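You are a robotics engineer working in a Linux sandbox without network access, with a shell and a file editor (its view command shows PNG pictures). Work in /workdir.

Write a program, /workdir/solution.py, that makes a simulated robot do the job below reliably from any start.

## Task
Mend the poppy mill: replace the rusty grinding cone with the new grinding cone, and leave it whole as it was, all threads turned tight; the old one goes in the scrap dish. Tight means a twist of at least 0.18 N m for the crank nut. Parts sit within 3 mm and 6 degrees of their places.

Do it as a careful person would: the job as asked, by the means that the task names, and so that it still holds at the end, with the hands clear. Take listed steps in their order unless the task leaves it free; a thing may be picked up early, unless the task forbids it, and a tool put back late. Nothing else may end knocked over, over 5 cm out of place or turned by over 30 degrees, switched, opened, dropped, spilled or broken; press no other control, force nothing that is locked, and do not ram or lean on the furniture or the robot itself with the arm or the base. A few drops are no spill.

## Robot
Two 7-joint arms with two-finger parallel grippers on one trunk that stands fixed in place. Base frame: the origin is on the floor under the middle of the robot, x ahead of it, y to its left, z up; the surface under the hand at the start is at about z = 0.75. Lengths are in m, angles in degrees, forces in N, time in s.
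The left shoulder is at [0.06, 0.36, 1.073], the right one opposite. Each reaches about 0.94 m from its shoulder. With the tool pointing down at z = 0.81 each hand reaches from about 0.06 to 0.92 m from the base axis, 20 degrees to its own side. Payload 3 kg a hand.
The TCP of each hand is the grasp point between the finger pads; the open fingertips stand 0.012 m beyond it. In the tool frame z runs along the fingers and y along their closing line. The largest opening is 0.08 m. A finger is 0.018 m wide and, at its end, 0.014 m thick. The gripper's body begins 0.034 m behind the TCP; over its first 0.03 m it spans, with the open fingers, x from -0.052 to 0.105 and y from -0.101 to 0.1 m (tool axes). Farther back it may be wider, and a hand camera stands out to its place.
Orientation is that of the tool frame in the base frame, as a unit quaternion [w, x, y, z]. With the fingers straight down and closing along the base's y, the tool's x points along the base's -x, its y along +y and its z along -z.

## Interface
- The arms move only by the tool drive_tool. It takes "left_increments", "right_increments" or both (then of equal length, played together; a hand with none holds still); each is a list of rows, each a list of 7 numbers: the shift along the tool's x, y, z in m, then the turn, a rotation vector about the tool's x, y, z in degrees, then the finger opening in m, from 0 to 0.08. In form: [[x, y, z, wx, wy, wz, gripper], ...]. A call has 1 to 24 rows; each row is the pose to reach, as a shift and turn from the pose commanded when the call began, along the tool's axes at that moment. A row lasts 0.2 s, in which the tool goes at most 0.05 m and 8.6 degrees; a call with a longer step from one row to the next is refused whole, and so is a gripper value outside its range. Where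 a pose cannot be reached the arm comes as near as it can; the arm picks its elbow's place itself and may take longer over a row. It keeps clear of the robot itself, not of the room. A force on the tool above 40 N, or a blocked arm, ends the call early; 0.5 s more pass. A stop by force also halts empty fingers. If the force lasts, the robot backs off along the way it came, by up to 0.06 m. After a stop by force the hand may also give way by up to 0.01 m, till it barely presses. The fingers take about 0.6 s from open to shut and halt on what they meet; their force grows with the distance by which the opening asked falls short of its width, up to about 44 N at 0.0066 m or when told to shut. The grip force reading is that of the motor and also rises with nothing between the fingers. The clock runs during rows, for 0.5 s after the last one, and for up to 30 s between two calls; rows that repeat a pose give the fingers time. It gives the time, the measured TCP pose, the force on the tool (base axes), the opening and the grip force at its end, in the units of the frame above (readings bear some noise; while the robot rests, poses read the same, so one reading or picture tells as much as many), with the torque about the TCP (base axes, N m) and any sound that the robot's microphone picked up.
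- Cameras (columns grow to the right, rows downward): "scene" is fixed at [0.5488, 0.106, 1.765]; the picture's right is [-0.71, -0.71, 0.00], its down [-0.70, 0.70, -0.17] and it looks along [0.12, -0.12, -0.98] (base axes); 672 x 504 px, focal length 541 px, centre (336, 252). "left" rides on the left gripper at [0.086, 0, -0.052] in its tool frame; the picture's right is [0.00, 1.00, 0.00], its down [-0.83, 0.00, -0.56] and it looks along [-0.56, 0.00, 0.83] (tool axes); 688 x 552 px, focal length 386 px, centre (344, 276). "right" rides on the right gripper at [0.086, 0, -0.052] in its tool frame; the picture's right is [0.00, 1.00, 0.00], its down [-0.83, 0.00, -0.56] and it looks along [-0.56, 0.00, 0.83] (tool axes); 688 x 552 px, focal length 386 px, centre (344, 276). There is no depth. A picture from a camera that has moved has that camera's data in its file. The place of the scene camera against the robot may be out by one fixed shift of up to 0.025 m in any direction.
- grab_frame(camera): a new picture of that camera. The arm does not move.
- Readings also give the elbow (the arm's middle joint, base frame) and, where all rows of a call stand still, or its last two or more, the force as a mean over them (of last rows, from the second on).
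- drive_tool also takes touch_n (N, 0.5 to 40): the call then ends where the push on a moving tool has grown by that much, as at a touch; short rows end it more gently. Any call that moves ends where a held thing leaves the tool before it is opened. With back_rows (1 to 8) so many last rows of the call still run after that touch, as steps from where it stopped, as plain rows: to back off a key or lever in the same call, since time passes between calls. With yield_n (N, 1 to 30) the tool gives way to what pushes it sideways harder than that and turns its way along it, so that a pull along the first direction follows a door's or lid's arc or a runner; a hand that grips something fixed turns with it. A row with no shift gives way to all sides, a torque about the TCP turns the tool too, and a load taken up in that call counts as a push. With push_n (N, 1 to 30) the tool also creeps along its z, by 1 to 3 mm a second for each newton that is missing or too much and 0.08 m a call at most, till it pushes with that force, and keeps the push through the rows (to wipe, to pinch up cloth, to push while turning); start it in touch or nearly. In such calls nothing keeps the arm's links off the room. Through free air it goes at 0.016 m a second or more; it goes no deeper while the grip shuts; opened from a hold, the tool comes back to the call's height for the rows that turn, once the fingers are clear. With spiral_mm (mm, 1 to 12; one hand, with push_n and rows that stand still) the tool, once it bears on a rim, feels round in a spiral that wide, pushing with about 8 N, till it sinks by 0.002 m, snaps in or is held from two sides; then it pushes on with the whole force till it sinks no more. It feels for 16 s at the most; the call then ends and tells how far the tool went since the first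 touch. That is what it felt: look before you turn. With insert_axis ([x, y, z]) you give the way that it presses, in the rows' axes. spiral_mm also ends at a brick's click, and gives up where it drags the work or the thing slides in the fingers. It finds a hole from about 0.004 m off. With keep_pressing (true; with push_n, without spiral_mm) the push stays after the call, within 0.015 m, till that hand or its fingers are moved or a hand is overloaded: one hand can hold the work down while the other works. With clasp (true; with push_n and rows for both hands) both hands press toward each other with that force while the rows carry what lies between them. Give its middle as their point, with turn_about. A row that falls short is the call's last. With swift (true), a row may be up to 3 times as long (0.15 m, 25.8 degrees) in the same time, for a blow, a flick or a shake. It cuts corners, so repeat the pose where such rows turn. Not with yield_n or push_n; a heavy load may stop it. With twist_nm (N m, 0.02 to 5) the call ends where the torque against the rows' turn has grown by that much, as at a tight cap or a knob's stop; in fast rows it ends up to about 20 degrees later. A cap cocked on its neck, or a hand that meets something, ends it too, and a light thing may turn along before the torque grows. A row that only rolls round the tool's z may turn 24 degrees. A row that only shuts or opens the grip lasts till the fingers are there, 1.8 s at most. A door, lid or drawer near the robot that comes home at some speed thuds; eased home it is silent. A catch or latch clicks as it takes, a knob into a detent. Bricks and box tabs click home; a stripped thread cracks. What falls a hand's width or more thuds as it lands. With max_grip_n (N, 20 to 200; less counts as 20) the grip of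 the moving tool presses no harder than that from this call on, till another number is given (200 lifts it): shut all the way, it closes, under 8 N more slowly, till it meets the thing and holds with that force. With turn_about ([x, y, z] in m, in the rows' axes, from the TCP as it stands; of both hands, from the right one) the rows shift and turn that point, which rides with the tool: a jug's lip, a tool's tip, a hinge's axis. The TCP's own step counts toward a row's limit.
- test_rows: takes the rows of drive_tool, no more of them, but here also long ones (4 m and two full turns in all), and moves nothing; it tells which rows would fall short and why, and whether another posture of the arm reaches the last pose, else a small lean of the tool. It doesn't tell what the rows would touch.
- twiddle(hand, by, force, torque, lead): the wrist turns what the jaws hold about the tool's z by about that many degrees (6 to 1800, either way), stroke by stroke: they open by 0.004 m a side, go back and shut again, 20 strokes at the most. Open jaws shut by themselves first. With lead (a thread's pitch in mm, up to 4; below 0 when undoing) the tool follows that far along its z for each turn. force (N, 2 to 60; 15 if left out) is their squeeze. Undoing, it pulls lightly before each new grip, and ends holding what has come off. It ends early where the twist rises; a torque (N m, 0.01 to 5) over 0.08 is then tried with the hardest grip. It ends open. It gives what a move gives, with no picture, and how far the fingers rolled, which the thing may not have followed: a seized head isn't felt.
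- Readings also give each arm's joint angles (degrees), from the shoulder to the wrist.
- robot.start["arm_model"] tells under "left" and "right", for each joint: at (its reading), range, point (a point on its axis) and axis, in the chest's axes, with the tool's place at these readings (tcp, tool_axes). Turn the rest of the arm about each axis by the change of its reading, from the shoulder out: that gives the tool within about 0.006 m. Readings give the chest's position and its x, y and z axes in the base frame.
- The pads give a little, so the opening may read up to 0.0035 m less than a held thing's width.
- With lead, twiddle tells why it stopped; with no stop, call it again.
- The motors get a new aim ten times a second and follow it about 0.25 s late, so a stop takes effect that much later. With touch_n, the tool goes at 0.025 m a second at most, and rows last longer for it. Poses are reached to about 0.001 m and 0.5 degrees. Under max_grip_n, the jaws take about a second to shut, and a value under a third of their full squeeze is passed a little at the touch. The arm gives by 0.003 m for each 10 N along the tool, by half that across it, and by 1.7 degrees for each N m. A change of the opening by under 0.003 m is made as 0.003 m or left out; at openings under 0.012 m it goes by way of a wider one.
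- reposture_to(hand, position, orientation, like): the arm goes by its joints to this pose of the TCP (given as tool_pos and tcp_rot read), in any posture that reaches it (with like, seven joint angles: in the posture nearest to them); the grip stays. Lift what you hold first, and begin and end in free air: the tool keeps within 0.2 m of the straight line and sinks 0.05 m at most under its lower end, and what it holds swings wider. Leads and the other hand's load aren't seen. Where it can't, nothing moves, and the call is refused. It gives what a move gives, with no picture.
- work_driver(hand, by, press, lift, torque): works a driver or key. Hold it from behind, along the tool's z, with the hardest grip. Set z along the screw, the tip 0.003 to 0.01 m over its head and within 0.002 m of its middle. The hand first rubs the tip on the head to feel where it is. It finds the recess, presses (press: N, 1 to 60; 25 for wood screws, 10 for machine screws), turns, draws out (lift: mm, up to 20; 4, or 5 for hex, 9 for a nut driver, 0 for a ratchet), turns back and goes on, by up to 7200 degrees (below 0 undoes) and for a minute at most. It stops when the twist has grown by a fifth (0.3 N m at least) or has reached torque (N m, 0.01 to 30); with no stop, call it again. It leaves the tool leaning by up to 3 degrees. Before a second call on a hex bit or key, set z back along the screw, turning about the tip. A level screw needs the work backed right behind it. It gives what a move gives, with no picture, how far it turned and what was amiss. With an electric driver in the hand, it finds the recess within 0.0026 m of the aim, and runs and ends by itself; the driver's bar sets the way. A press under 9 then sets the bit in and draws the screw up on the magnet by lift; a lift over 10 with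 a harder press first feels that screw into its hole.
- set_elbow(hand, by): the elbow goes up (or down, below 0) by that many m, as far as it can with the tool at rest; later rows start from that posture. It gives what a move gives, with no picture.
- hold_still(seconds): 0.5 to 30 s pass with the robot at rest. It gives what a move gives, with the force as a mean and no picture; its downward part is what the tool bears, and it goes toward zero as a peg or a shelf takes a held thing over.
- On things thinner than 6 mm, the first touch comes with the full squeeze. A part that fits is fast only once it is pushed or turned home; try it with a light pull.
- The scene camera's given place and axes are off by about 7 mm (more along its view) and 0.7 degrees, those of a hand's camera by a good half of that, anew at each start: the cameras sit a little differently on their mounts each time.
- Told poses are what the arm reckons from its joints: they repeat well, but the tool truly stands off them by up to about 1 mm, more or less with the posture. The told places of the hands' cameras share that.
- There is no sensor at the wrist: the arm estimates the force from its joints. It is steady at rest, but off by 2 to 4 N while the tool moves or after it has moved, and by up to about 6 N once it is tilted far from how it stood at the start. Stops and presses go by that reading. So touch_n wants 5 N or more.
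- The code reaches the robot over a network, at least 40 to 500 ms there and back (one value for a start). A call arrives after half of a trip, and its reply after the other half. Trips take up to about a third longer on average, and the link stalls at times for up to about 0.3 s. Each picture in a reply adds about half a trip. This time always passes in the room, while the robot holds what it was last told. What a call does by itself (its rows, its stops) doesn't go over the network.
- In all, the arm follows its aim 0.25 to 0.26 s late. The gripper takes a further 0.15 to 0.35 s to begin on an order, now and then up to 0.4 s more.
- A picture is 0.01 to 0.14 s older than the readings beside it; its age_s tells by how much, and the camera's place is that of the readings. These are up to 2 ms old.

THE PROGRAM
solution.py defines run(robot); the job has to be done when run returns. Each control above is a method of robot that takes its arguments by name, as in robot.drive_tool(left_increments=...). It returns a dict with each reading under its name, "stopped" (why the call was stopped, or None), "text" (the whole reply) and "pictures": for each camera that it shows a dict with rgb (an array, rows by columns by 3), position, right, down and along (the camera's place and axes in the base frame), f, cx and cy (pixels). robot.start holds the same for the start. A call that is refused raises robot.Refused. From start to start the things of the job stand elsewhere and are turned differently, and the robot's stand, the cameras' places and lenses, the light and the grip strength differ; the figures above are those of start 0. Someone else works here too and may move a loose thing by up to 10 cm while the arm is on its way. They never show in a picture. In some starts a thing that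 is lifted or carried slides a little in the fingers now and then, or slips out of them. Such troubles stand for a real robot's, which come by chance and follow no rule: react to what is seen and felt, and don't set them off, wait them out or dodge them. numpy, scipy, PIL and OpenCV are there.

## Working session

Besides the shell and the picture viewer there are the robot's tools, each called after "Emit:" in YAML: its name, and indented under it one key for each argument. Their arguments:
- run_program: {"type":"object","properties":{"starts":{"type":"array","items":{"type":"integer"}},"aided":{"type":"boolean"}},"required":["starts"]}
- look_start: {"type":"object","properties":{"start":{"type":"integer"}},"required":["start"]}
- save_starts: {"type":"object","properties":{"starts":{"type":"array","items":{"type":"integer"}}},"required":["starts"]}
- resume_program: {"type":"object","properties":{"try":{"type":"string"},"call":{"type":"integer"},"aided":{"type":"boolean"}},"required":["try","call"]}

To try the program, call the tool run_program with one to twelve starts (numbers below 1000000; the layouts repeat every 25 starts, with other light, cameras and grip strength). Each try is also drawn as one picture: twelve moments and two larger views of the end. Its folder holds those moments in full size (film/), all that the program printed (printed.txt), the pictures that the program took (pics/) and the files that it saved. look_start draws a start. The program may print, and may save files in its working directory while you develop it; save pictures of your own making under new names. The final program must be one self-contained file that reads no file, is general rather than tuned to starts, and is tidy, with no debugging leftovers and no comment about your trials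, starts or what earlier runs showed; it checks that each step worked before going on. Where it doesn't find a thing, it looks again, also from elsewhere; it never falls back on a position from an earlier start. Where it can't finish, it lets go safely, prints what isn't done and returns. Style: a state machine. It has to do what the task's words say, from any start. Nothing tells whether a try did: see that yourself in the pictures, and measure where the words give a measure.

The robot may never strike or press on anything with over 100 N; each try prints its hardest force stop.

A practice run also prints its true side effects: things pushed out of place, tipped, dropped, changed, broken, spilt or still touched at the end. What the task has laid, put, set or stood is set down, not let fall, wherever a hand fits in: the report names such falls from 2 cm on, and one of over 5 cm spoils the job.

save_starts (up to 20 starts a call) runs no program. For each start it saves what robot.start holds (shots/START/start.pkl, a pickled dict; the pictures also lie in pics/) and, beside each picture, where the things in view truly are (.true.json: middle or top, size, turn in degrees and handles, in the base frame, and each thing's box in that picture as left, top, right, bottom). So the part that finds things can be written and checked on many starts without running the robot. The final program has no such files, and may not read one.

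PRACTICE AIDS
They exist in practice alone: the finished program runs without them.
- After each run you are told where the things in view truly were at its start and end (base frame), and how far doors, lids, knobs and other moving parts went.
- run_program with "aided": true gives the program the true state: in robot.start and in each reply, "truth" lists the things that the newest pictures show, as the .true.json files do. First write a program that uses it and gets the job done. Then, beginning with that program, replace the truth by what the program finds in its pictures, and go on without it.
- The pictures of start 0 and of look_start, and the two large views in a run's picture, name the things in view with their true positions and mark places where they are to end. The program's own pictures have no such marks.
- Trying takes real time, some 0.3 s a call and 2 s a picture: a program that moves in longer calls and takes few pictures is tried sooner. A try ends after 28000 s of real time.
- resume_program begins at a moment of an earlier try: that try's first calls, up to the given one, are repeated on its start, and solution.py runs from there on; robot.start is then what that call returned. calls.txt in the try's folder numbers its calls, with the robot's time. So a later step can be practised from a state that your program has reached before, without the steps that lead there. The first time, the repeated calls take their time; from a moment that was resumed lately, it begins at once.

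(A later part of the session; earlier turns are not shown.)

```bash
cd /workdir/dev/src; cat 40_find* 50_arm* 60_plan*
```

```text
# ---------------------------------------------------------------- finding things

def calibrate_eye(view):
    """The true place of a hand's camera in the tool's frame, from where it shows the finger pads."""
    pads, told = pad_edges(view.gap), view.camera
    shifts = grid(ticks(12 * MM, 0.6 * MM), ticks(12 * MM, 0.6 * MM), ticks(16 * MM, 1.6 * MM)) @ told.R.T
    shift = shifts[sweep(view, pads, view.tool, shifts, 1.2).argmax()]
    camera = adjust([told.shifted(-shift)], [spread(4, 4, 0.1, 0.4)],
                    lambda moved: [(view, moved[0], pads, view.tool, ())], (5, 4, 3, 2))[0]
    view.camera = camera
    return view.tool.inverse() @ camera, support([view], pads, view.tool)


def blobs(view, mask, z, width):
    """Places at height z where the mask fills a patch about that wide, the fullest first."""
    size = width / view.pixel(view.ground(view.centre, z))
    full = cv2.GaussianBlur(mask.astype(np.float32), (0, 0), size / 3)
    rows, columns = np.nonzero((full >= cv2.dilate(full, np.ones((int(size), int(size))))) & (full > 0.15))
    order = np.argsort(-full[rows, columns])[:8]
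    return view.ground(np.c_[columns, rows][order], z)


def fit_mill(view, guess, radius):
    """The whole mill near a guess: its pose, with x toward the crank's knob, and how well that fits."""
    rim = Shape().circle(57.9, 104.9, 48).circle(54.9, 104.9, 48, weight=0.5)
    pose = hunt(view, rim, [guess], radius, 1, 1.5)[0][1]
    pose = refine([view], rim, pose, spread(5, 10, 0, 0))
    shifts = grid(*2 * [ticks(2 * view.pixel(pose.p), view.pixel(pose.p))], [0])
    scores = {yaw: sum(sweep(view, shape, pose.turned(yaw).raised(z * MM), shifts, 1.0).max()
                       for shape, z in ((MILL, 0), (BRIDGE, 105), (CRANK, 114))) for yaw in range(0, 360, 3)}
    pose = pose.turned(max(scores, key=scores.get))
    pose = adjust([pose], [spread(5, 10, 0, 3)], lambda moved: whole_mill(view, view.camera, moved[0]), (4, 3, 2))[0]
    return pose, np.mean([support([view], *seen[2:]) for seen in whole_mill(view, view.camera, pose)])


def whole_mill(view, camera, mill):
    stack = [(MILL, mill), (BRIDGE, mill.raised(105 * MM)), (CRANK, mill.raised(114 * MM)), (NUT, mill.raised(128 * MM))]
    return [(view, camera, shape, pose, stack[i + 1:]) for i, (shape, pose) in enumerate(stack)]


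def find_mill(view, z):
    red, green, blue = view.smooth.transpose(2, 0, 1)
    places = blobs(view, (blue > 1.5 * red + 4) & (blue > 1.15 * green), z + 0.095, 0.11)
    fits = [fit_mill(view, Pose(place).at_height(z), 0.035) for place in places if in_workspace(place)]
    return max(fits, key=lambda fit: fit[1], default=(None, 0.0))


def measure_mill(views, eye, mill):
    """The hand's camera and the mill, fitted together to views from several sides."""
    def sightings(poses):
        seen = [(view.bare, view.tool @ poses[0], pad_edges(view.gap), view.tool, ()) for view in views]
        return seen + [sight for view in views for sight in whole_mill(view, view.tool @ poses[0], poses[1])[:2]]

    shifts = grid(ticks(7 * MM, 0.7 * MM), ticks(7 * MM, 0.7 * MM), ticks(4 * MM, MM))
    scores = sum(sweep(view, *sight[2:4], shifts, 1.0) for view in views for sight in whole_mill(view, view.camera, mill))
    mill = mill.shifted(shifts[scores.argmax()])
    return adjust([eye, mill], [spread(1.5, 1.5, 0.1, 0.3), spread(3, 3, 0, 2)], sightings, (4, 3, 3, 2, 2))


def follow_mill(view, mill, others):
    """The mill near where it stood, behind those other things: its pose and how well that fits."""
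    shifts = grid(ticks(7 * MM, 0.5 * MM), ticks(7 * MM, 0.5 * MM), [0])
    pushed = mill.shifted(shifts[sweep(view, MILL, mill, shifts, 1.0).argmax()])
    poses = [refine([view], MILL, pose, spread(1, 0.2, 0, 0.5), others, (3, 3, 2)) for pose in (mill, pushed)]
    fits = [(pose, support([view], MILL, pose, others)) for pose in poses]
    return fits[fits[1][1] > fits[0][1] + 0.08]


def calibrate_scene(view, seen, mill):
    """The true place of the scene camera, which shows the mill as if it stood at seen."""
    camera = mill @ seen.inverse() @ view.camera
    return adjust([camera], [spread(4, 4, 0.2, 0.5)], lambda moved: whole_mill(view, moved[0], mill), (3, 2, 2))[0]


def find_board(view, mill):
    pose = hunt(view, BOARD, [mill.turned(yaw) for yaw in ticks(3, 1)], 0.08, 1, 1.5)[0][1]
    return refine([view], BOARD, pose, spread(4, 0, 0, 1), reaches=(4, 3, 2))


def find_dish(view, z):
    pale = view.smooth.min(axis=2)
    white = (pale > 0.7 * view.smooth.max(axis=2)) & (pale > 0.8 * np.percentile(pale, 98))
    fits = [fit_dish(view, Pose(place).at_height(z), 0.03) for place in blobs(view, white, z + 0.01, 0.1)
            if in_workspace(place)]
    return max(fits, key=lambda fit: fit[1], default=(None, 0.0))


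def fit_dish(view, guess, radius, others=()):
    fits = []
    for _, pose in hunt(view, DISH, [guess.turned(yaw) for yaw in range(-45, 45, 6)], radius, 3, 3.0):
        pose = refine([view], DISH, pose, spread(6, 4, 0, 4), others, (7, 5, 4, 3, 2))
        floor = view.colour(pose(grid(ticks(0.036, 0.012), ticks(0.036, 0.012), [0.004])), others)
        if floor is not None and floor.min() > max(0.55 * floor.max(), 90):
            fits.append((pose, support([view], DISH, pose, others)))
    return max(fits, key=lambda fit: fit[1], default=(None, 0.0))


def in_workspace(place):
    return 0.3 < place[0] < 1.0 and abs(place[1]) < 0.7


# ---------------------------------------------------------------- the arms

FLIP = Pose(R=np.diag([-1.0, 1.0, -1.0]))
HAND_LENGTH, WRIST_OFFSET, ARM_LENGTH = 0.207, 0.088, 0.713
WRIST_RANGE = (-197, 103)
THREAD_PITCH = 1.25 * MM


class Slipped(Exception):
    """The held part is no longer in the fingers."""


class Blocked(Exception):
    """A move met something, or fell short of its aim."""


class Stuck(Exception):
    """The job can't be taken further."""


def pointing_down(place, yaw):
    return Pose(place, about_z(yaw)) @ FLIP


def lean_of(tool):
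    return (tool @ FLIP).tilt


def backed(tool, by):
    return tool.nudged(vec(0, 0, -by, 0, 0, 0))


class Arm:
    """One arm. aim is the pose last commanded, pose the one last measured; hold is the held part in the tool's frame."""

    def __init__(self, robot, side):
        self.robot, self.side = robot, side
        model = robot.start["arm_model"][side]
        self.shoulder = vec(*robot.start["chest position"]) + model["point"][0]
        self.sense = float(np.sign(self.shoulder[1]))
        self.rest = pointing_down(vec(0.40, 0.46 * self.sense, 1.08), 0)
        self.read(robot.start)
        self.aim, self.opening = self.pose, min(self.gap, 0.08)
        self.part = self.hold = self.eye = None
        self.mount = self.pose.inverse() @ told_camera(robot.start["pictures"][side])
        self.calibrate(robot.start["pictures"][side])

    def read(self, reply):
        w, x, y, z = reply[self.side + "_tcp_rot"]
        self.pose = Pose(reply[self.side + "_tool_pos"], Rotation.from_quat([x, y, z, w]).as_matrix())
        self.gap = reply[self.side + "_finger_gap"]

    def calibrate(self, picture):
        eye, quality = calibrate_eye(View(picture, told_camera(picture), self.pose, self.gap))
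        self.eye = eye if quality > 0.7 else None

    def look(self):
        picture = self.robot.grab_frame(camera=self.side)["pictures"][self.side]
        self.pose = told_camera(picture) @ self.mount.inverse()
        if self.eye is None:
            self.calibrate(picture)
        return View(picture, self.pose @ (self.eye or self.mount), self.pose, self.gap).masked()

    def bearing(self, place):
        return float(np.degrees(np.arctan2(place[1] - self.shoulder[1], place[0] - self.shoulder[0])))

    def wrist(self, tool):
        """About where the last joint stands for this pose."""
        return wrap(self.sense * ((tool @ FLIP).yaw - self.bearing(tool.p)) + 45) - 45

    def reaches(self, tool):
        joint = backed(tool, HAND_LENGTH).p - self.shoulder
        along = joint @ tool.axis
        stretch = np.hypot(np.linalg.norm(joint - along * tool.axis) - WRIST_OFFSET, along)
        return 0.3 < stretch < ARM_LENGTH and WRIST_RANGE[0] < self.wrist(tool) < WRIST_RANGE[1]

    def within_reach(self, tool):
        """The pose, drawn in toward the shoulder if it lies too far out."""
        toward = unit((self.shoulder - tool.p) * (1, 1, 0))
        drawn = (tool.shifted(toward * by) for by in np.arange(0, 0.4, 2 * MM))
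        return next((pose for pose in drawn if self.reaches(pose)), tool)

    def between(self, start, end, shares):
        """Poses on the way, with the yaw going the way round that the wrist can."""
        a, b = start @ FLIP, end @ FLIP
        yaw = self.sense * (self.wrist(end) - self.wrist(start)) + self.bearing(end.p) - self.bearing(start.p)
        leans = [turn_of(swing(UP, pose.axis)) for pose in (a, b)]
        return [Pose(a.p + t * (b.p - a.p), turn(leans[0] + t * (leans[1] - leans[0])) @ about_z(a.yaw + t * yaw)) @ FLIP
                for t in shares], abs(yaw) + np.linalg.norm(leans[1] - leans[0])

    def drive(self, rows, **options):
        """Plays rows of drive_tool; tells whether they were stopped."""
        start, last = self.aim, np.asarray(rows[-1], float)
        reply = self.robot.drive_tool(**{self.side + "_increments": np.asarray(rows, float).tolist()}, **options)
        self.read(reply)
        self.aim, self.opening = start.nudged(last), last[6]
        stopped, short = reply["stopped"] or "", "out of reach" in reply["text"]
        if "row's line" in stopped and np.linalg.norm(last[3:6]) < 0.01:
            way = unit(self.aim.p - start.p)
            self.aim = start.shifted(way * ((self.pose.p - start.p) @ way))
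        elif stopped or short or "push_n" in options:
            short &= np.linalg.norm(self.pose.p - self.aim.p) > 3 * MM or \
                np.linalg.norm(turn_of(self.pose.R.T @ self.aim.R)) > 2
            self.aim = self.pose
        if self.part and ("left the tool" in stopped or self.gap < 0.006):
            raise Slipped
        if short or stopped and not {"touch_n", "twist_nm", "push_n"} & set(options):
            raise Blocked
        return bool(stopped)

    def go(self, goal, step=0.04, opening=None, settle=0, **options):
        """A straight move, step metres to the row; tells whether it was stopped."""
        opening = self.opening if opening is None else opening
        angle = self.between(self.aim, goal, ())[1]
        n = int(max(np.linalg.norm(goal.p - self.aim.p) / step, angle / 8)) + 1
        poses = self.between(self.aim, goal, np.arange(1, n + 1) / n)[0] + [goal] * settle
        for i in range(0, len(poses), 21):
            steps = [self.aim.inverse() @ pose for pose in poses[i:i + 21]]
            if self.drive([np.r_[s.p, turn_of(s.R), opening] for s in steps], **options):
                return True
        return False

    def rise_to(self, z):
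        if z > self.aim.p[2] + MM:
            self.go(self.within_reach(self.aim.at_height(z)))

    def place_exactly(self, goal):
        """A short move that also makes up for what the arm stands off its aim."""
        offset = np.clip(self.aim.p - self.pose.p, -2 * MM, 2 * MM)
        self.go(goal.shifted(offset), 0.015, settle=1)

    def feel(self, shift, force=8, step=4 * MM):
        """Moves slowly till it touches something; tells how much of the way was left."""
        goal, left = self.aim.shifted(shift), np.linalg.norm(shift)
        while self.go(goal, step, touch_n=force):
            before, left = left, float((goal.p - self.aim.p) @ unit(shift))
            if before - left < 1.5 * MM or left < 4 * MM:
                return left
        return 0.0

    def grip(self, opening):
        self.drive([[0, 0, 0, 0, 0, 0, opening]])

    def let_go(self, opening):
        self.part = self.hold = None
        self.grip(opening)

    def spiral(self):
        """Presses down lightly and feels round till the held part sinks."""
        down = (self.aim.R.T @ -UP).tolist()
        self.drive(2 * [[0, 0, 0, 0, 0, 0, self.opening]], push_n=5, spiral_mm=3, insert_axis=down)

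    def twiddle(self, degrees, torque):
        """Turns a nut along its thread, clockwise as seen from above; tells whether the twist rose to that torque."""
        lead = float(np.sign(degrees)) * THREAD_PITCH / MM
        reply = self.robot.twiddle(hand=self.side, by=degrees, force=25, torque=torque, lead=lead)
        self.read(reply)
        self.aim, self.opening = self.pose, 0.0 if reply[self.side + "_grasp_force"] > 5 else self.gap
        return "rose to the torque" in reply["text"]


# ---------------------------------------------------------------- the parts and where the hands fit in

SPINDLE_TIP = 0.140
BOARD_THICKNESS = 0.012
HOVER = 0.045


class Part:
    """A loose part. Heights are over its own foot; seat is that of its foot on the mill."""

    def __init__(self, name, shape, seat, width, grip, depth, middle, period=None, colour=None):
        self.name, self.shape, self.period, self.colour = name, shape, period, colour
        self.seat, self.width, self.grip, self.depth = seat * MM, width * MM, grip * MM, depth * MM
        self.middle = vec(*middle) * MM
        self.pose = self.last_seen = None
        self.spurned = []


def make_parts():
    return (Part("crank nut", NUT, 128, 27.2, 14, 4, (0, 0, 9), None, lambda r, g, b: max(r, g, b) < 0.42),
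            Part("crank", CRANK, 114, 22, 14, 5, (41, 0, 12), 360),
            Part("bearing bridge", BRIDGE, 105, 22, 10.5, 4, (0, 0, 4.5), 180),
            Part("rusty grinding cone", CONE, 60, 18, 39, 10, (0, 0, 16), None, lambda r, g, b: r > 1.4 * g or r < 0.15),
            Part("new grinding cone", CONE, 60, 18, 39, 10, (0, 0, 16), None, lambda r, g, b: r < 1.75 * g))


def gap_between(shape, pose, others):
    """About the least distance between a shape and any of the others."""
    least, points, back = 1.0, pose(shape.points), pose.inverse()
    for other, at in others:
        theirs = at(other.points)
        if (theirs.min(axis=0) - points.max(axis=0))[:2].max() < 0.04 > (points.min(axis=0) - theirs.max(axis=0))[:2].max():
            least = min(least, other.distance(at.inverse()(points)).min(), shape.distance(back(theirs)).min())
    return least


class Bench:
    """What is known of the things on the table."""

    def __init__(self):
        self.parts = self.nut, self.crank, self.bridge, self.rusty, self.new = make_parts()
        self.mill = self.board = self.dish = None

    @property
    def table(self):
        return self.mill.p[2] - BOARD_THICKNESS

    def things(self, *without):
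        fixed = [(MILL, self.mill), (BOARD, self.board), (DISH, self.dish)]
        loose = [(part.shape, part.pose) for part in self.parts if part not in without]
        return [(shape, pose) for shape, pose in fixed + loose if pose]

    def home(self, part):
        return self.mill.raised(part.seat)

    def move_mill(self, mill):
        for part in self.parts:
            if self.on_spindle(part):
                part.pose = mill @ self.mill.inverse() @ part.pose
        self.mill = mill

    def on_spindle(self, part):
        return bool(part.pose) and span(part.pose.p, self.mill.p) < 5 * MM and part.pose.tilt < 15 \
            and part.pose.p[2] < self.mill.p[2] + SPINDLE_TIP

    def at_home(self, part):
        home = self.home(part)
        return self.on_spindle(part) and abs(part.pose.p[2] - home.p[2]) < 2 * MM and part.pose.tilt < 4 \
            and (not part.period or abs(wrap(part.pose.yaw - home.yaw, part.period)) < 4)

    def in_dish(self, part):
        return np.abs(self.dish.inverse()(part.pose(part.middle))[:2]).max() < 0.04

    def clear_of_mill(self, part):
        return gap_between(part.shape, part.pose, [(MILL, self.mill)]) > 0.005

    def ground(self, place):
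        """Height of the table, board or dish at a place."""
        if self.dish and np.abs(self.dish.inverse()(place)[:2]).max() < 0.05:
            return self.dish.p[2] + 4 * MM
        return self.mill.p[2] if (np.abs(self.board.inverse()(place)[:2]) < (0.34, 0.165)).all() else self.table

    def room(self, shape, pose, *without):
        return min(gap_between(shape, pose, self.things(*without)), pose(shape.points)[:, 2].min() - self.table)

    def hand_room(self, tool, fingers, *without):
        return self.room(fingers, tool, *without), self.room(PALM, tool, *without)

    def travel_height(self, arm, goal, opening):
        """The lowest height at which the hand and its load pass clear of everything on the way."""
        bodies = [(PALM, Pose()), (fingers_shape(max(opening, arm.gap)), Pose())]
        bodies += [(arm.part.shape, arm.hold)] if arm.part else []
        angle = arm.between(arm.aim, goal, ())[1]
        n = int(max(span(arm.aim.p, goal.p) / 0.02, angle / 12)) + 2
        way = arm.between(arm.aim, goal, np.linspace(0, 1, n))[0]
        top = self.mill.p[2] + 0.22
        z = min(arm.aim.p[2], goal.p[2])
        for tool in way:
            while z < top and min(self.room(shape, tool.at_height(z) @ offset) for shape, offset in bodies) < 0.011:
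                z += 0.005
        return z

    def fitting(self, arm):
        """Where the tool holds its part just over the spindle's tip, or None if the arm can't."""
        over = self.mill.raised(SPINDLE_TIP + 0.008)
        tools = [over.turned(yaw) @ arm.hold.inverse() for yaw in range(0, 360, arm.part.period or 10)]
        tools = [tool for tool in tools if arm.reaches(tool) and lean_of(tool) < 35]
        return min(tools, key=lambda tool: abs(arm.wrist(tool) - arm.wrist(arm.aim)), default=None)

    def sinking(self, arm, tool, depth):
        """How much of that depth the tool can sink before the hand is in the way."""
        fingers = fingers_shape(arm.part.width + 0.010)
        while depth > 0 and min(self.hand_room(tool.raised(-depth), fingers)) < 1.2 * MM:
            depth -= 0.5 * MM
        return depth

    def grasp_choices(self, part):
        """Tool poses that close across the part, each with a cost for being askew."""
        pose = part.pose
        if part.period:
            closings = [pose.R[:, 1], -pose.R[:, 1]]
        else:
            closings = [pose.R @ about_z(yaw - pose.yaw)[:, 1] for yaw in range(0, 360, 15)]
            level = unit(np.cross(UP, pose.axis))
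            closings += [level, -level] if pose.tilt > 8 else []
        for closing in closings:
            down = unit(closing * closing[2] - UP)
            straight = [-pose.axis] if pose.tilt < 40 else []
            for along in straight + [turn(closing * pitch) @ down for pitch in (-40, -30, -20, -10, 10, 20, 30, 40, 0)]:
                tool = Pose(pose(UP * part.grip), np.c_[np.cross(closing, along), closing, along])
                if lean_of(tool) < 45:
                    yield 0.02 * lean_of(tool) + 0.05 * angle_between(-along, pose.axis), tool

    def plan_grasp(self, part, arms):
        """The best of the arms' grasps as (arm, tool pose, opening), or None; the first arm is preferred."""
        choices = []
        for cost, tool in self.grasp_choices(part):
            for rank, arm in enumerate(arms):
                if arm.reaches(tool) and arm.reaches(backed(tool, HOVER)) and not any(
                        arm is other and np.abs(tool.R - failed.R).max() < 0.15 for other, failed in part.spurned):
                    turning = abs(arm.wrist(tool) - arm.wrist(arm.aim)) / 600 + abs(arm.wrist(tool) + 20) / 500
                    fitting = part.period and not arm.reaches(self.home(part) @ part.pose.inverse() @ tool)
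                    choices.append((cost + turning + 0.6 * rank + 1.5 * bool(fitting), arm, tool))
        best, least = None, np.inf
        for cost, arm, tool in sorted(choices, key=lambda choice: choice[0]):
            if cost >= least:
                break
            for extra, penalty in ((0.020, 0.0), (0.009, 0.5)):
                cleared = self.clear_grasp(part, tool, part.width + extra)
                if cleared and cost + penalty + cleared[1] < least:
                    best, least = (arm, cleared[0], part.width + extra), cost + penalty + cleared[1]
        return best

    def clear_grasp(self, part, tool, opening):
        """The grasp drawn back till the hand is clear, and a cost for what it lacks in depth and room; or None."""
        fingers = fingers_shape(opening)
        back = 0.0
        while back <= part.depth:
            grasp = backed(tool, back)
            tips, palm = self.hand_room(grasp, fingers, part)
            lack = 1.2 * MM - min(tips, palm, gap_between(PALM, grasp, [(part.shape, part.pose)]))
            if lack <= 0:
                if min(min(self.hand_room(backed(grasp, d), fingers, part)) for d in (0.012, 0.025, 0.04)) <= 0:
                    return None
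                return grasp, 80 * back + 60 * max(0.0, 0.012 - palm)
            back += lack + 0.1 * MM
        return None

    def parking(self, arm, worker, scene):
        """Where the tool sets its part down on the free table, upright if it can, within the worker's reach."""
        part, spots = arm.part, []
        places = grid(self.mill.p[0] - np.arange(0.19, 0.30, 0.02), self.mill.p[1] + ticks(0.26, 0.02), [self.table])
        patch = grid(ticks(0.03, 0.01), ticks(0.03, 0.01), [0])
        colours = sample(scene.smooth, scene.project(places[:, None] + patch)) + 1
        tints = colours / colours.sum(axis=2, keepdims=True)
        odd = (np.abs(tints - np.median(tints, axis=(0, 1))).sum(axis=2) > 0.12).mean(axis=1)
        for place, strange in zip(places, odd):
            spots.append((span(place, self.mill.p) + 0.3 * strange - 0.15 * worker.sense * (place[1] - self.mill.p[1]), place))
        others = [(shape, pose) for shape, pose in self.things(part) if shape is not BOARD]
        for tilt in range(0, 181, 10):
            for _, place in sorted(spots, key=lambda spot: spot[0])[:None if tilt == 0 else 40]:
                for tool in self.set_downs(arm, part, place, tilt):
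                    pose = tool @ arm.hold
                    if arm.reaches(tool) and arm.reaches(tool.raised(0.15)) \
                            and worker.reaches(pointing_down(tool.raised(0.1).p, worker.bearing(tool.p))) \
                            and gap_between(part.shape, pose, others) > 0.039 \
                            and gap_between(part.shape, pose, [(BOARD, self.board)]) > 0.025 \
                            and self.room(PALM, tool, part) > (0.012 if tilt == 0 else 0.004):
                        return tool
        return None

    def set_downs(self, arm, part, place, tilt=0):
        """Tool poses that rest the held part on a place, with its axis leaning by tilt at the most."""
        held = arm.aim @ arm.hold
        natural = Pose(R=(pointing_down(place, 0) @ arm.hold).R)
        righted = Pose(R=turn(turn_of(swing(natural.axis, UP)) * max(0.0, 1 - tilt / max(natural.tilt, 1e-6))) @ natural.R)
        if part.period and righted.tilt < 30:
            yaws = [self.home(part).yaw - righted.yaw + d for d in (0, 180, 90, -90, 45, -45, 135, -135)]
        else:
            yaws = [(arm.aim @ FLIP).yaw] * (held.tilt < 10) + [arm.bearing(place) + d for d in (0, -90, 90, 180)]
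        for yaw in yaws:
            pose = righted.turned(yaw)
            pose = pose.shifted(place - vec(*pose(part.middle)[:2], pose(part.shape.points)[:, 2].min()))
            tool = pose @ arm.hold.inverse()
            if lean_of(tool) < 42:
                yield tool

    def scrapping(self, arm):
        """Where the tool sets its part down in the dish, leaning out where the arm is too short; or None."""
        toward = unit((arm.shoulder - self.dish.p) * (1, 1, 0))
        for inward, lean in ((0, 0), (0.012, 0), (0.012, 5), (0.015, 10), (0.015, 15)):
            place = self.dish.p + toward * inward + UP * (4 + 0.37 * lean) * MM
            for tool in self.set_downs(arm, arm.part, place):
                tool = Pose(place, turn(np.cross(UP, toward) * lean)) @ tool.shifted(-place)
                if arm.reaches(tool) and arm.reaches(tool.raised(0.05)) and self.room(PALM, tool, arm.part) > 0.008:
                    return tool
        return None
```

```bash
cd /workdir/dev/src; cat 65_rec* 68_search*; sed -n 1,230p 70_job.py
```

```text
# ---------------------------------------------------------------- recognising the parts

SURE = 0.55


def has_colour(part, views, pose, others):
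    """Whether the part's middle shows its colour at this pose."""
    core = pose(Shape().circle(7, part.middle[2] / MM, 12).points)
    for view in views if part.colour else ():
        colour = view.colour(core, others)
        if colour is not None and not part.colour(*(colour + 4) / np.percentile(view.rgb[::4, ::4], 95)):
            return False
    return True


def judge(part, views, pose, others):
    return support(views, part.shape, pose, others) - 0.3 * (not has_colour(part, views, pose, others))


def recognise(bench, part, views, guess, radius, loose=False):
    """The part near a guess of its pose: (how well it fits, pose). A loose guess may be off in height and tilt."""
    others, found = bench.things(part), []
    guesses = [guess.turned(yaw) for yaw in (ticks(9, 1.5) if part.period else [0])]
    spreads = spread(4, 6, 6, 4) if loose else spread(4, 0.7, 0.7, 4)
    spreads[5] *= bool(part.period)
    for pose in [guess] + [pose for _, pose in hunt(views[-1], part.shape, guesses, radius, 3)]:
        pose = refine(views, part.shape, pose, spreads, others, pivot=Pose(pose(part.middle), pose.R))
        found.append((judge(part, views, pose, others), pose))
    return max(found, key=lambda find: find[0])


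def recognise_on_spindle(bench, part, views):
    """The part at whatever height and turn it sits on the spindle: (how well it fits, pose)."""
    others, home, found = bench.things(part), bench.home(part), []
    heights = grid([0], [0], np.arange(-2 * MM, SPINDLE_TIP - part.seat + 2 * MM, 0.7 * MM))
    for yaw in np.arange(0, part.period or 1, 2):
        scores = sum(sweep(view, part.shape, home.turned(yaw), heights, 1.0) for view in views)
        found.append((scores.max(), home.turned(yaw).shifted(heights[scores.argmax()])))
    spreads = spread(0.5, 2, 1.5, 2 * bool(part.period))
    poses = [refine(views, part.shape, pose, spreads, others, (3, 2, 2))
             for pose in [home] + [pose for _, pose in distinct(found, part.shape, 3, 2 * MM)]]
    return max(((judge(part, views, pose, others), pose) for pose in poses), key=lambda find: find[0])


def measure_hold(view, part, hold):
    """How the part sits in the fingers, where it last sat as hold: (how well it fits, hold)."""
    view, fingers = view.bare, [(fingers_shape(part.width + 1.5 * MM), view.tool)]
    pinched = UP * part.grip
    hold = hold.shifted(-hold(pinched) * (0, 1, 0))
    slides = grid(ticks(0.014, 0.5 * MM), [0], np.arange(-0.008, 0.016, 0.5 * MM))
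    found = []
    for pitch in ticks(32, 4):
        swung = Pose(R=turn((0, pitch, 0))) @ hold
        scores = sweep(view, part.shape, view.tool @ swung, slides @ view.tool.R.T, 1.0)
        scores -= 0.001 * abs(pitch) + 3 * np.abs(slides[:, 0])
        found.append((scores.max(), swung.shifted(slides[scores.argmax()])))
    fits = []
    for _, guess in [(0, hold), found[len(found) // 2]] + distinct(found, part.shape, 3, 2 * MM):
        spreads = vec(1.5 * MM, 0.5 * MM, 0.3 * MM if guess is hold else MM, 0.4, 0.4, 1.5 * bool(part.period))
        pose = refine([view], part.shape, view.tool @ guess, spreads, fingers, (5, 3, 2, 2), view.tool)
        new, quality = view.tool.inverse() @ pose, support([view], part.shape, pose, fingers)
        change = 0.006 * min(angle_between(new.axis, hold.axis), 12) + 6 * np.linalg.norm(new(pinched) - hold(pinched))
        fits.append((quality - change, quality, new))
    return max(fits, key=lambda fit: fit[0])[1:]


# ---------------------------------------------------------------- searching for a part that is lost

class Terrain:
    """The heights of what a part can come to rest on, around a place."""

    CELL, HALF = 2 * MM, 0.26

    def __init__(self, things, table, place):
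        self.corner = place[:2] - self.HALF
        n = len(ticks(self.HALF, self.CELL))
        floor = grid(ticks(self.HALF, self.CELL), ticks(self.HALF, self.CELL), [table]) + place * (1, 1, 0)
        heights = np.zeros(len(floor))
        for shape, pose in things:
            corners, back = pose(shape.points), pose.inverse()
            near = ((floor > corners.min(axis=0) - 0.012) & (floor < corners.max(axis=0) + 0.012))[:, :2].all(axis=1)
            if near.any():
                tops = 0.3 * shape.last_hit(back(floor[near]), back(floor[near] + 0.3 * UP))
                heights[near] = np.maximum(heights[near], tops)
        self.heights = (table + heights).reshape(n, n).T.astype(np.float32)

    def landings(self, points, places):
        """The places, each at the height at which points that are shifted there touch down."""
        cells = ((points[:, :2] - self.corner) / self.CELL).astype(np.float32) + (places[:, None, :2] / self.CELL).astype(np.float32)
        return np.c_[places[:, :2], (sample(self.heights, cells) - points[:, 2].astype(np.float32)).max(axis=1)]


def ways_to_lie(part, askew):
    """Turns in which the part lies on the flat, or else at any slant; its middle is at the origin."""
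    if part.period:
        rolls = range(0, part.period, 30) if askew else range(0, part.period, 90)
        pitches = ticks(48, 12) if askew else [0]
        turns = [about_z(yaw) @ turn((0, pitch, 0)) @ turn((roll, 0, 0))
                 for yaw in range(0, part.period, 6 if askew else 3) for pitch in pitches for roll in rolls]
    else:
        tilts = range(15, 180, 15) if askew else (0, 90, 105, 180)
        turns = [about_z(yaw) @ turn((0, tilt, 0)) for tilt in tilts
                 for yaw in np.linspace(0, 360, 1 + int(26 * np.sin(np.radians(tilt))), endpoint=False)]
    return [Pose(-R @ part.middle, R) for R in turns]


def spot(bench, part, view, place, radius, askew):
    """The likeliest poses of the part within radius of a place: a list of (how well it fits, pose)."""
    others = bench.things(part)
    spanning = (bench.crank.shape, bench.bridge.shape)
    grounds = [[thing for thing in others if thing[0] not in spanning]]
    grounds += [others] if askew and len(grounds[0]) < len(others) else []
    step = (5 if askew and part.period else 3) * view.pixel(place)
    places = grid(ticks(radius, step), ticks(radius, step), [0])
    places = places[np.linalg.norm(places, axis=1) <= radius] + place
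    found = []
    for terrain in (Terrain(things, bench.table, place) for things in grounds):
        for way in ways_to_lie(part, askew):
            landings = terrain.landings(way(part.shape.points[::3]), places)
            start = way.shifted(landings[len(landings) // 2])
            scores = sweep(view, part.shape, start, landings - landings[len(landings) // 2], step / view.pixel(place) / 2)
            found.append((scores.max(), way.shifted(landings[scores.argmax()])))
    fits = []
    for _, pose in distinct(found, part.shape, 25, 6 * MM):
        pose = settle(part, [view], pose, others, askew)
        fits.append((judge(part, [view], pose, others), pose))
    return distinct(fits, part.shape, 4, 6 * MM)


def settle(part, views, pose, others, askew):
    spreads = spread(4, 5, 6, 6) if askew else spread(4, 1, 1.5, 6)
    return refine(views, part.shape, pose, spreads, others, (8, 6, 4, 3, 2, 2), Pose(pose(part.middle)))


def changes(before, after, z, known):
    """Places at height z where the scene has changed, other than at known things; the clearest first."""
    ratio = np.log(cv2.GaussianBlur(after.rgb, (0, 0), 1.2) + 20) - np.log(cv2.GaussianBlur(before.rgb, (0, 0), 1.2) + 20)
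    changed = (np.abs(ratio - np.median(ratio[::4, ::4], axis=(0, 1))).max(axis=2) > 0.14).astype(np.uint8)
    for shape, pose in known:
        outline = cv2.convexHull(np.round(after.project(pose(shape.points))).astype(np.int32))
        cv2.polylines(cv2.fillConvexPoly(changed, outline, 0), [outline], True, 0, 9)
    return [place for place in blobs(after, changed, z, 0.04) if in_workspace(place)]


# ---------------------------------------------------------------- the job

BOARD_TOP = 0.762
NUT_OPENING = 0.040
THREAD_START = 8 * MM
TIGHTEN_TO = 0.28
MOST_STATES, MOST_MISHAPS = 400, 40


class Job:
    """The state machine: each state is a method that returns the next one, or None at the end."""

    def __init__(self, robot):
        self.robot, self.bench = robot, Bench()
        self.arms = [Arm(robot, side) for side in ("left", "right")]
        self.arm = self.worker = self.arms[0]
        self.scene = self.scene_camera = None
        self.part = self.delivery = None
        self.threaded = self.tight = True
        self.mishaps = 0

    def run(self):
        state = self.survey
        try:
            for _ in range(MOST_STATES):
                try:
                    state = state()
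                except Slipped:
                    state = self.after_slip
                except (Blocked, self.robot.Refused):
                    state = self.back_off
                if state is None:
                    return print("The mill is mended and the rusty cone lies in the scrap dish.")
            raise Stuck("it takes too many tries")
        except Stuck as reason:
            self.give_up(reason)

    # ---- moving and looking

    def mishap(self, what):
        self.mishaps += 1
        print(what)
        if self.mishaps > MOST_MISHAPS:
            raise Stuck(what)

    def retire(self, arm):
        if span(arm.aim.p, arm.rest.p) > 0.01:
            arm.rise_to(BOARD_TOP + 0.22)
            arm.go(arm.rest, 0.048)

    def use(self, arm):
        if arm is not self.arm:
            self.retire(self.arm)
        self.arm = arm
        return arm

    def travel(self, goal, opening=None, settle=1):
        """Up, across and down to a pose, no higher than the things on the way need."""
        arm = self.arm
        z = self.bench.travel_height(arm, goal, opening or arm.opening)
        arm.rise_to(z)
        if z > goal.p[2] + MM:
            arm.go(arm.within_reach(goal.at_height(z)))
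        arm.go(goal, opening=opening, settle=settle)

    def overview(self):
        """A picture of the scene with the arms out of the way."""
        for arm in self.arms:
            self.retire(arm)
        picture = self.robot.grab_frame(camera="scene")["pictures"]["scene"]
        return View(picture, self.scene_camera or told_camera(picture))

    def look_at(self, place, height, yaw=0):
        """A picture of a place from that height over it, with the hand turned by yaw from straight out."""
        arm = self.arm
        tool = pointing_down(place + UP * height, arm.bearing(place) + yaw)
        self.travel(arm.within_reach(tool.nudged(vec(0.15 * height, 0, 0, 0, 0, 0))), 0.05)
        return arm.look()

    def nearest_arm(self, place):
        return min(self.arms, key=lambda arm: span(arm.shoulder, place))

    def check_hold(self):
        """Takes a picture and finds how the held part now sits in the fingers."""
        arm = self.arm
        view = arm.look()
        quality, hold = measure_hold(view, arm.part, arm.hold)
        if quality > SURE:
            arm.hold = hold
        return view

    # ---- states: getting to know the bench

    def survey(self):
        for _ in range(2):
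            self.scene = self.overview()
            self.bench.mill, quality = find_mill(self.scene, BOARD_TOP)
            if quality > SURE:
                return self.measure
        for arm in self.arms:
            self.use(arm).go(pointing_down(vec(0.6, 0.1 * arm.sense, 1.1), 0), settle=1)
            self.bench.mill, quality = find_mill(arm.look(), BOARD_TOP)
            if quality > SURE:
                return self.measure
        raise Stuck("the mill is nowhere to be seen")

    def measure(self):
        """Measures the mill from close by, and by it the cameras."""
        bench = self.bench
        self.use(self.nearest_arm(bench.mill.p))
        view = self.look_at(bench.mill.p - vec(0.05, 0, 0), 0.25)
        mill, quality = fit_mill(view, bench.mill.at_height(BOARD_TOP), 0.04)
        if quality < SURE:
            self.mishap("The mill doesn't show where it was expected.")
            return self.survey
        bench.mill = mill
        for part in bench.parts[:4]:
            part.pose = bench.home(part)
        arm = self.worker = self.use(self.nearest_arm(mill.p))
        views = []
        for yaw in (80, 0, -80):
            self.travel(pointing_down(mill.p + UP * 0.19, arm.bearing(mill.p) + yaw), NUT_OPENING)
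            views.append(arm.look())
        arm.eye, bench.mill = measure_mill(views, views[0].tool.inverse() @ views[0].camera, mill)
        for part in bench.parts[:4]:
            part.pose = bench.home(part)
        seen = fit_mill(self.scene, bench.mill, 0.04)[0]
        self.scene.camera = self.scene_camera = calibrate_scene(self.scene, seen, bench.mill)
        return self.take_stock

    def take_stock(self):
        bench, scene = self.bench, self.scene
        bench.board = find_board(scene, bench.mill)
        dish, quality = find_dish(scene, bench.mill.p[2])
        bench.dish = dish if quality > SURE else None
        others = bench.things()
        cones = [pose for _, pose in hunt(scene, CONE, [Pose(bench.mill.p)], 0.36, 30, 1.0)
                 if in_workspace(pose.p) and span(pose.p, bench.mill.p) > 0.09]
        cone = max(cones, key=lambda pose: judge(bench.new, [scene], pose, others))
        bench.new.pose = cone.at_height(bench.ground(cone.p))
        return self.choose

    # ---- state: what comes next

    def choose(self):
        bench = self.bench
        for part in bench.parts:
            if part.pose is None:
                self.part = part
                return self.search
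        if bench.dish is None:
            return self.seek_dish
        order = [bench.new, bench.bridge, bench.crank, bench.nut]
        if not bench.in_dish(bench.rusty):
            self.part, self.delivery = bench.rusty, self.scrap
            above = order[1:] if not bench.clear_of_mill(bench.rusty) else []
        else:
            order = list(itertools.dropwhile(bench.at_home, order))
            if order == [bench.nut] and bench.on_spindle(bench.nut) or not order and not self.tight:
                return self.screw
            if not order:
                return self.inspect
            self.part, self.delivery, above = order[0], self.fit, order[1:]
        in_the_way = [part for part in above if not bench.clear_of_mill(part)]
        if in_the_way:
            self.part, self.delivery = max(in_the_way, key=lambda part: part.pose(part.middle)[2]), self.park
        return self.unscrew if self.part is bench.nut and self.threaded else self.pick

    # ---- states: the nut

    def surround_nut(self):
        """Brings the open fingers round the nut on the spindle."""
        arm, bench = self.use(self.worker), self.bench
        place = bench.mill.at_height(bench.nut.pose.p[2] + bench.nut.grip).p
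        yaw = (arm.aim @ FLIP).yaw if span(arm.aim.p, place) < 0.02 else arm.bearing(place)
        tool = pointing_down(place, yaw)
        self.travel(tool.raised(0.03), NUT_OPENING, 0)
        if arm.feel(-UP * 0.03, 10) > 2 * MM:
            raise Blocked
        return arm

    def unscrew(self):
        arm, bench, nut = self.surround_nut(), self.bench, self.bench.nut
        self.tight = False
        for _ in range(3):
            arm.twiddle(-1800, 1.0)
            nut.pose = bench.mill.at_height(arm.pose.p[2] - nut.grip)
            if arm.opening == 0 and abs(arm.gap - nut.width) < 3.5 * MM:
                self.threaded = False
                arm.part, arm.hold, nut.pose = nut, arm.pose.inverse() @ nut.pose, None
                arm.grip(0.0)
                return self.lift
        raise Blocked

    def screw(self):
        arm, bench, nut = self.surround_nut(), self.bench, self.bench.nut
        self.threaded = True
        tight = False
        while not tight and nut.pose.p[2] > bench.home(nut).p[2] - THREAD_PITCH:
            turns = (nut.pose.p[2] - bench.home(nut).p[2]) / THREAD_PITCH + 1.5
            tight = arm.twiddle(min(1800, round(360 * turns)), TIGHTEN_TO)
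            nut.pose = nut.pose.at_height(arm.pose.p[2] - nut.grip)
        arm.go(backed(arm.aim, HOVER), opening=NUT_OPENING, settle=1)
        self.tight = self.confirm(nut, 0.0) and bench.at_home(nut) and tight
        if not self.tight:
            self.mishap("The crank nut hasn't come tight.")
        return self.choose

    # ---- states: taking a part

    def pick(self):
        bench, part = self.bench, self.part
        arms = [self.worker] + [arm for arm in self.arms if arm is not self.worker]
        for looks in range(5):
            plan = bench.plan_grasp(part, arms)
            if plan is None:
                raise Stuck(f"no hand gets at the {part.name}")
            arm, tool, opening = plan
            hover = backed(tool, HOVER)
            if looks and arm is self.arm and np.linalg.norm(hover.p - arm.aim.p) < 0.012 \
                    and np.abs(hover.R - arm.aim.R).max() < 0.3:
                break
            self.use(arm)
            self.travel(hover, opening)
            if not self.confirm(part, 0.015):
                return self.choose
        arm.go(backed(tool, HOVER - 0.01), opening=opening)
        if arm.feel(tool.p - arm.aim.p, 10) > 2 * MM:
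```

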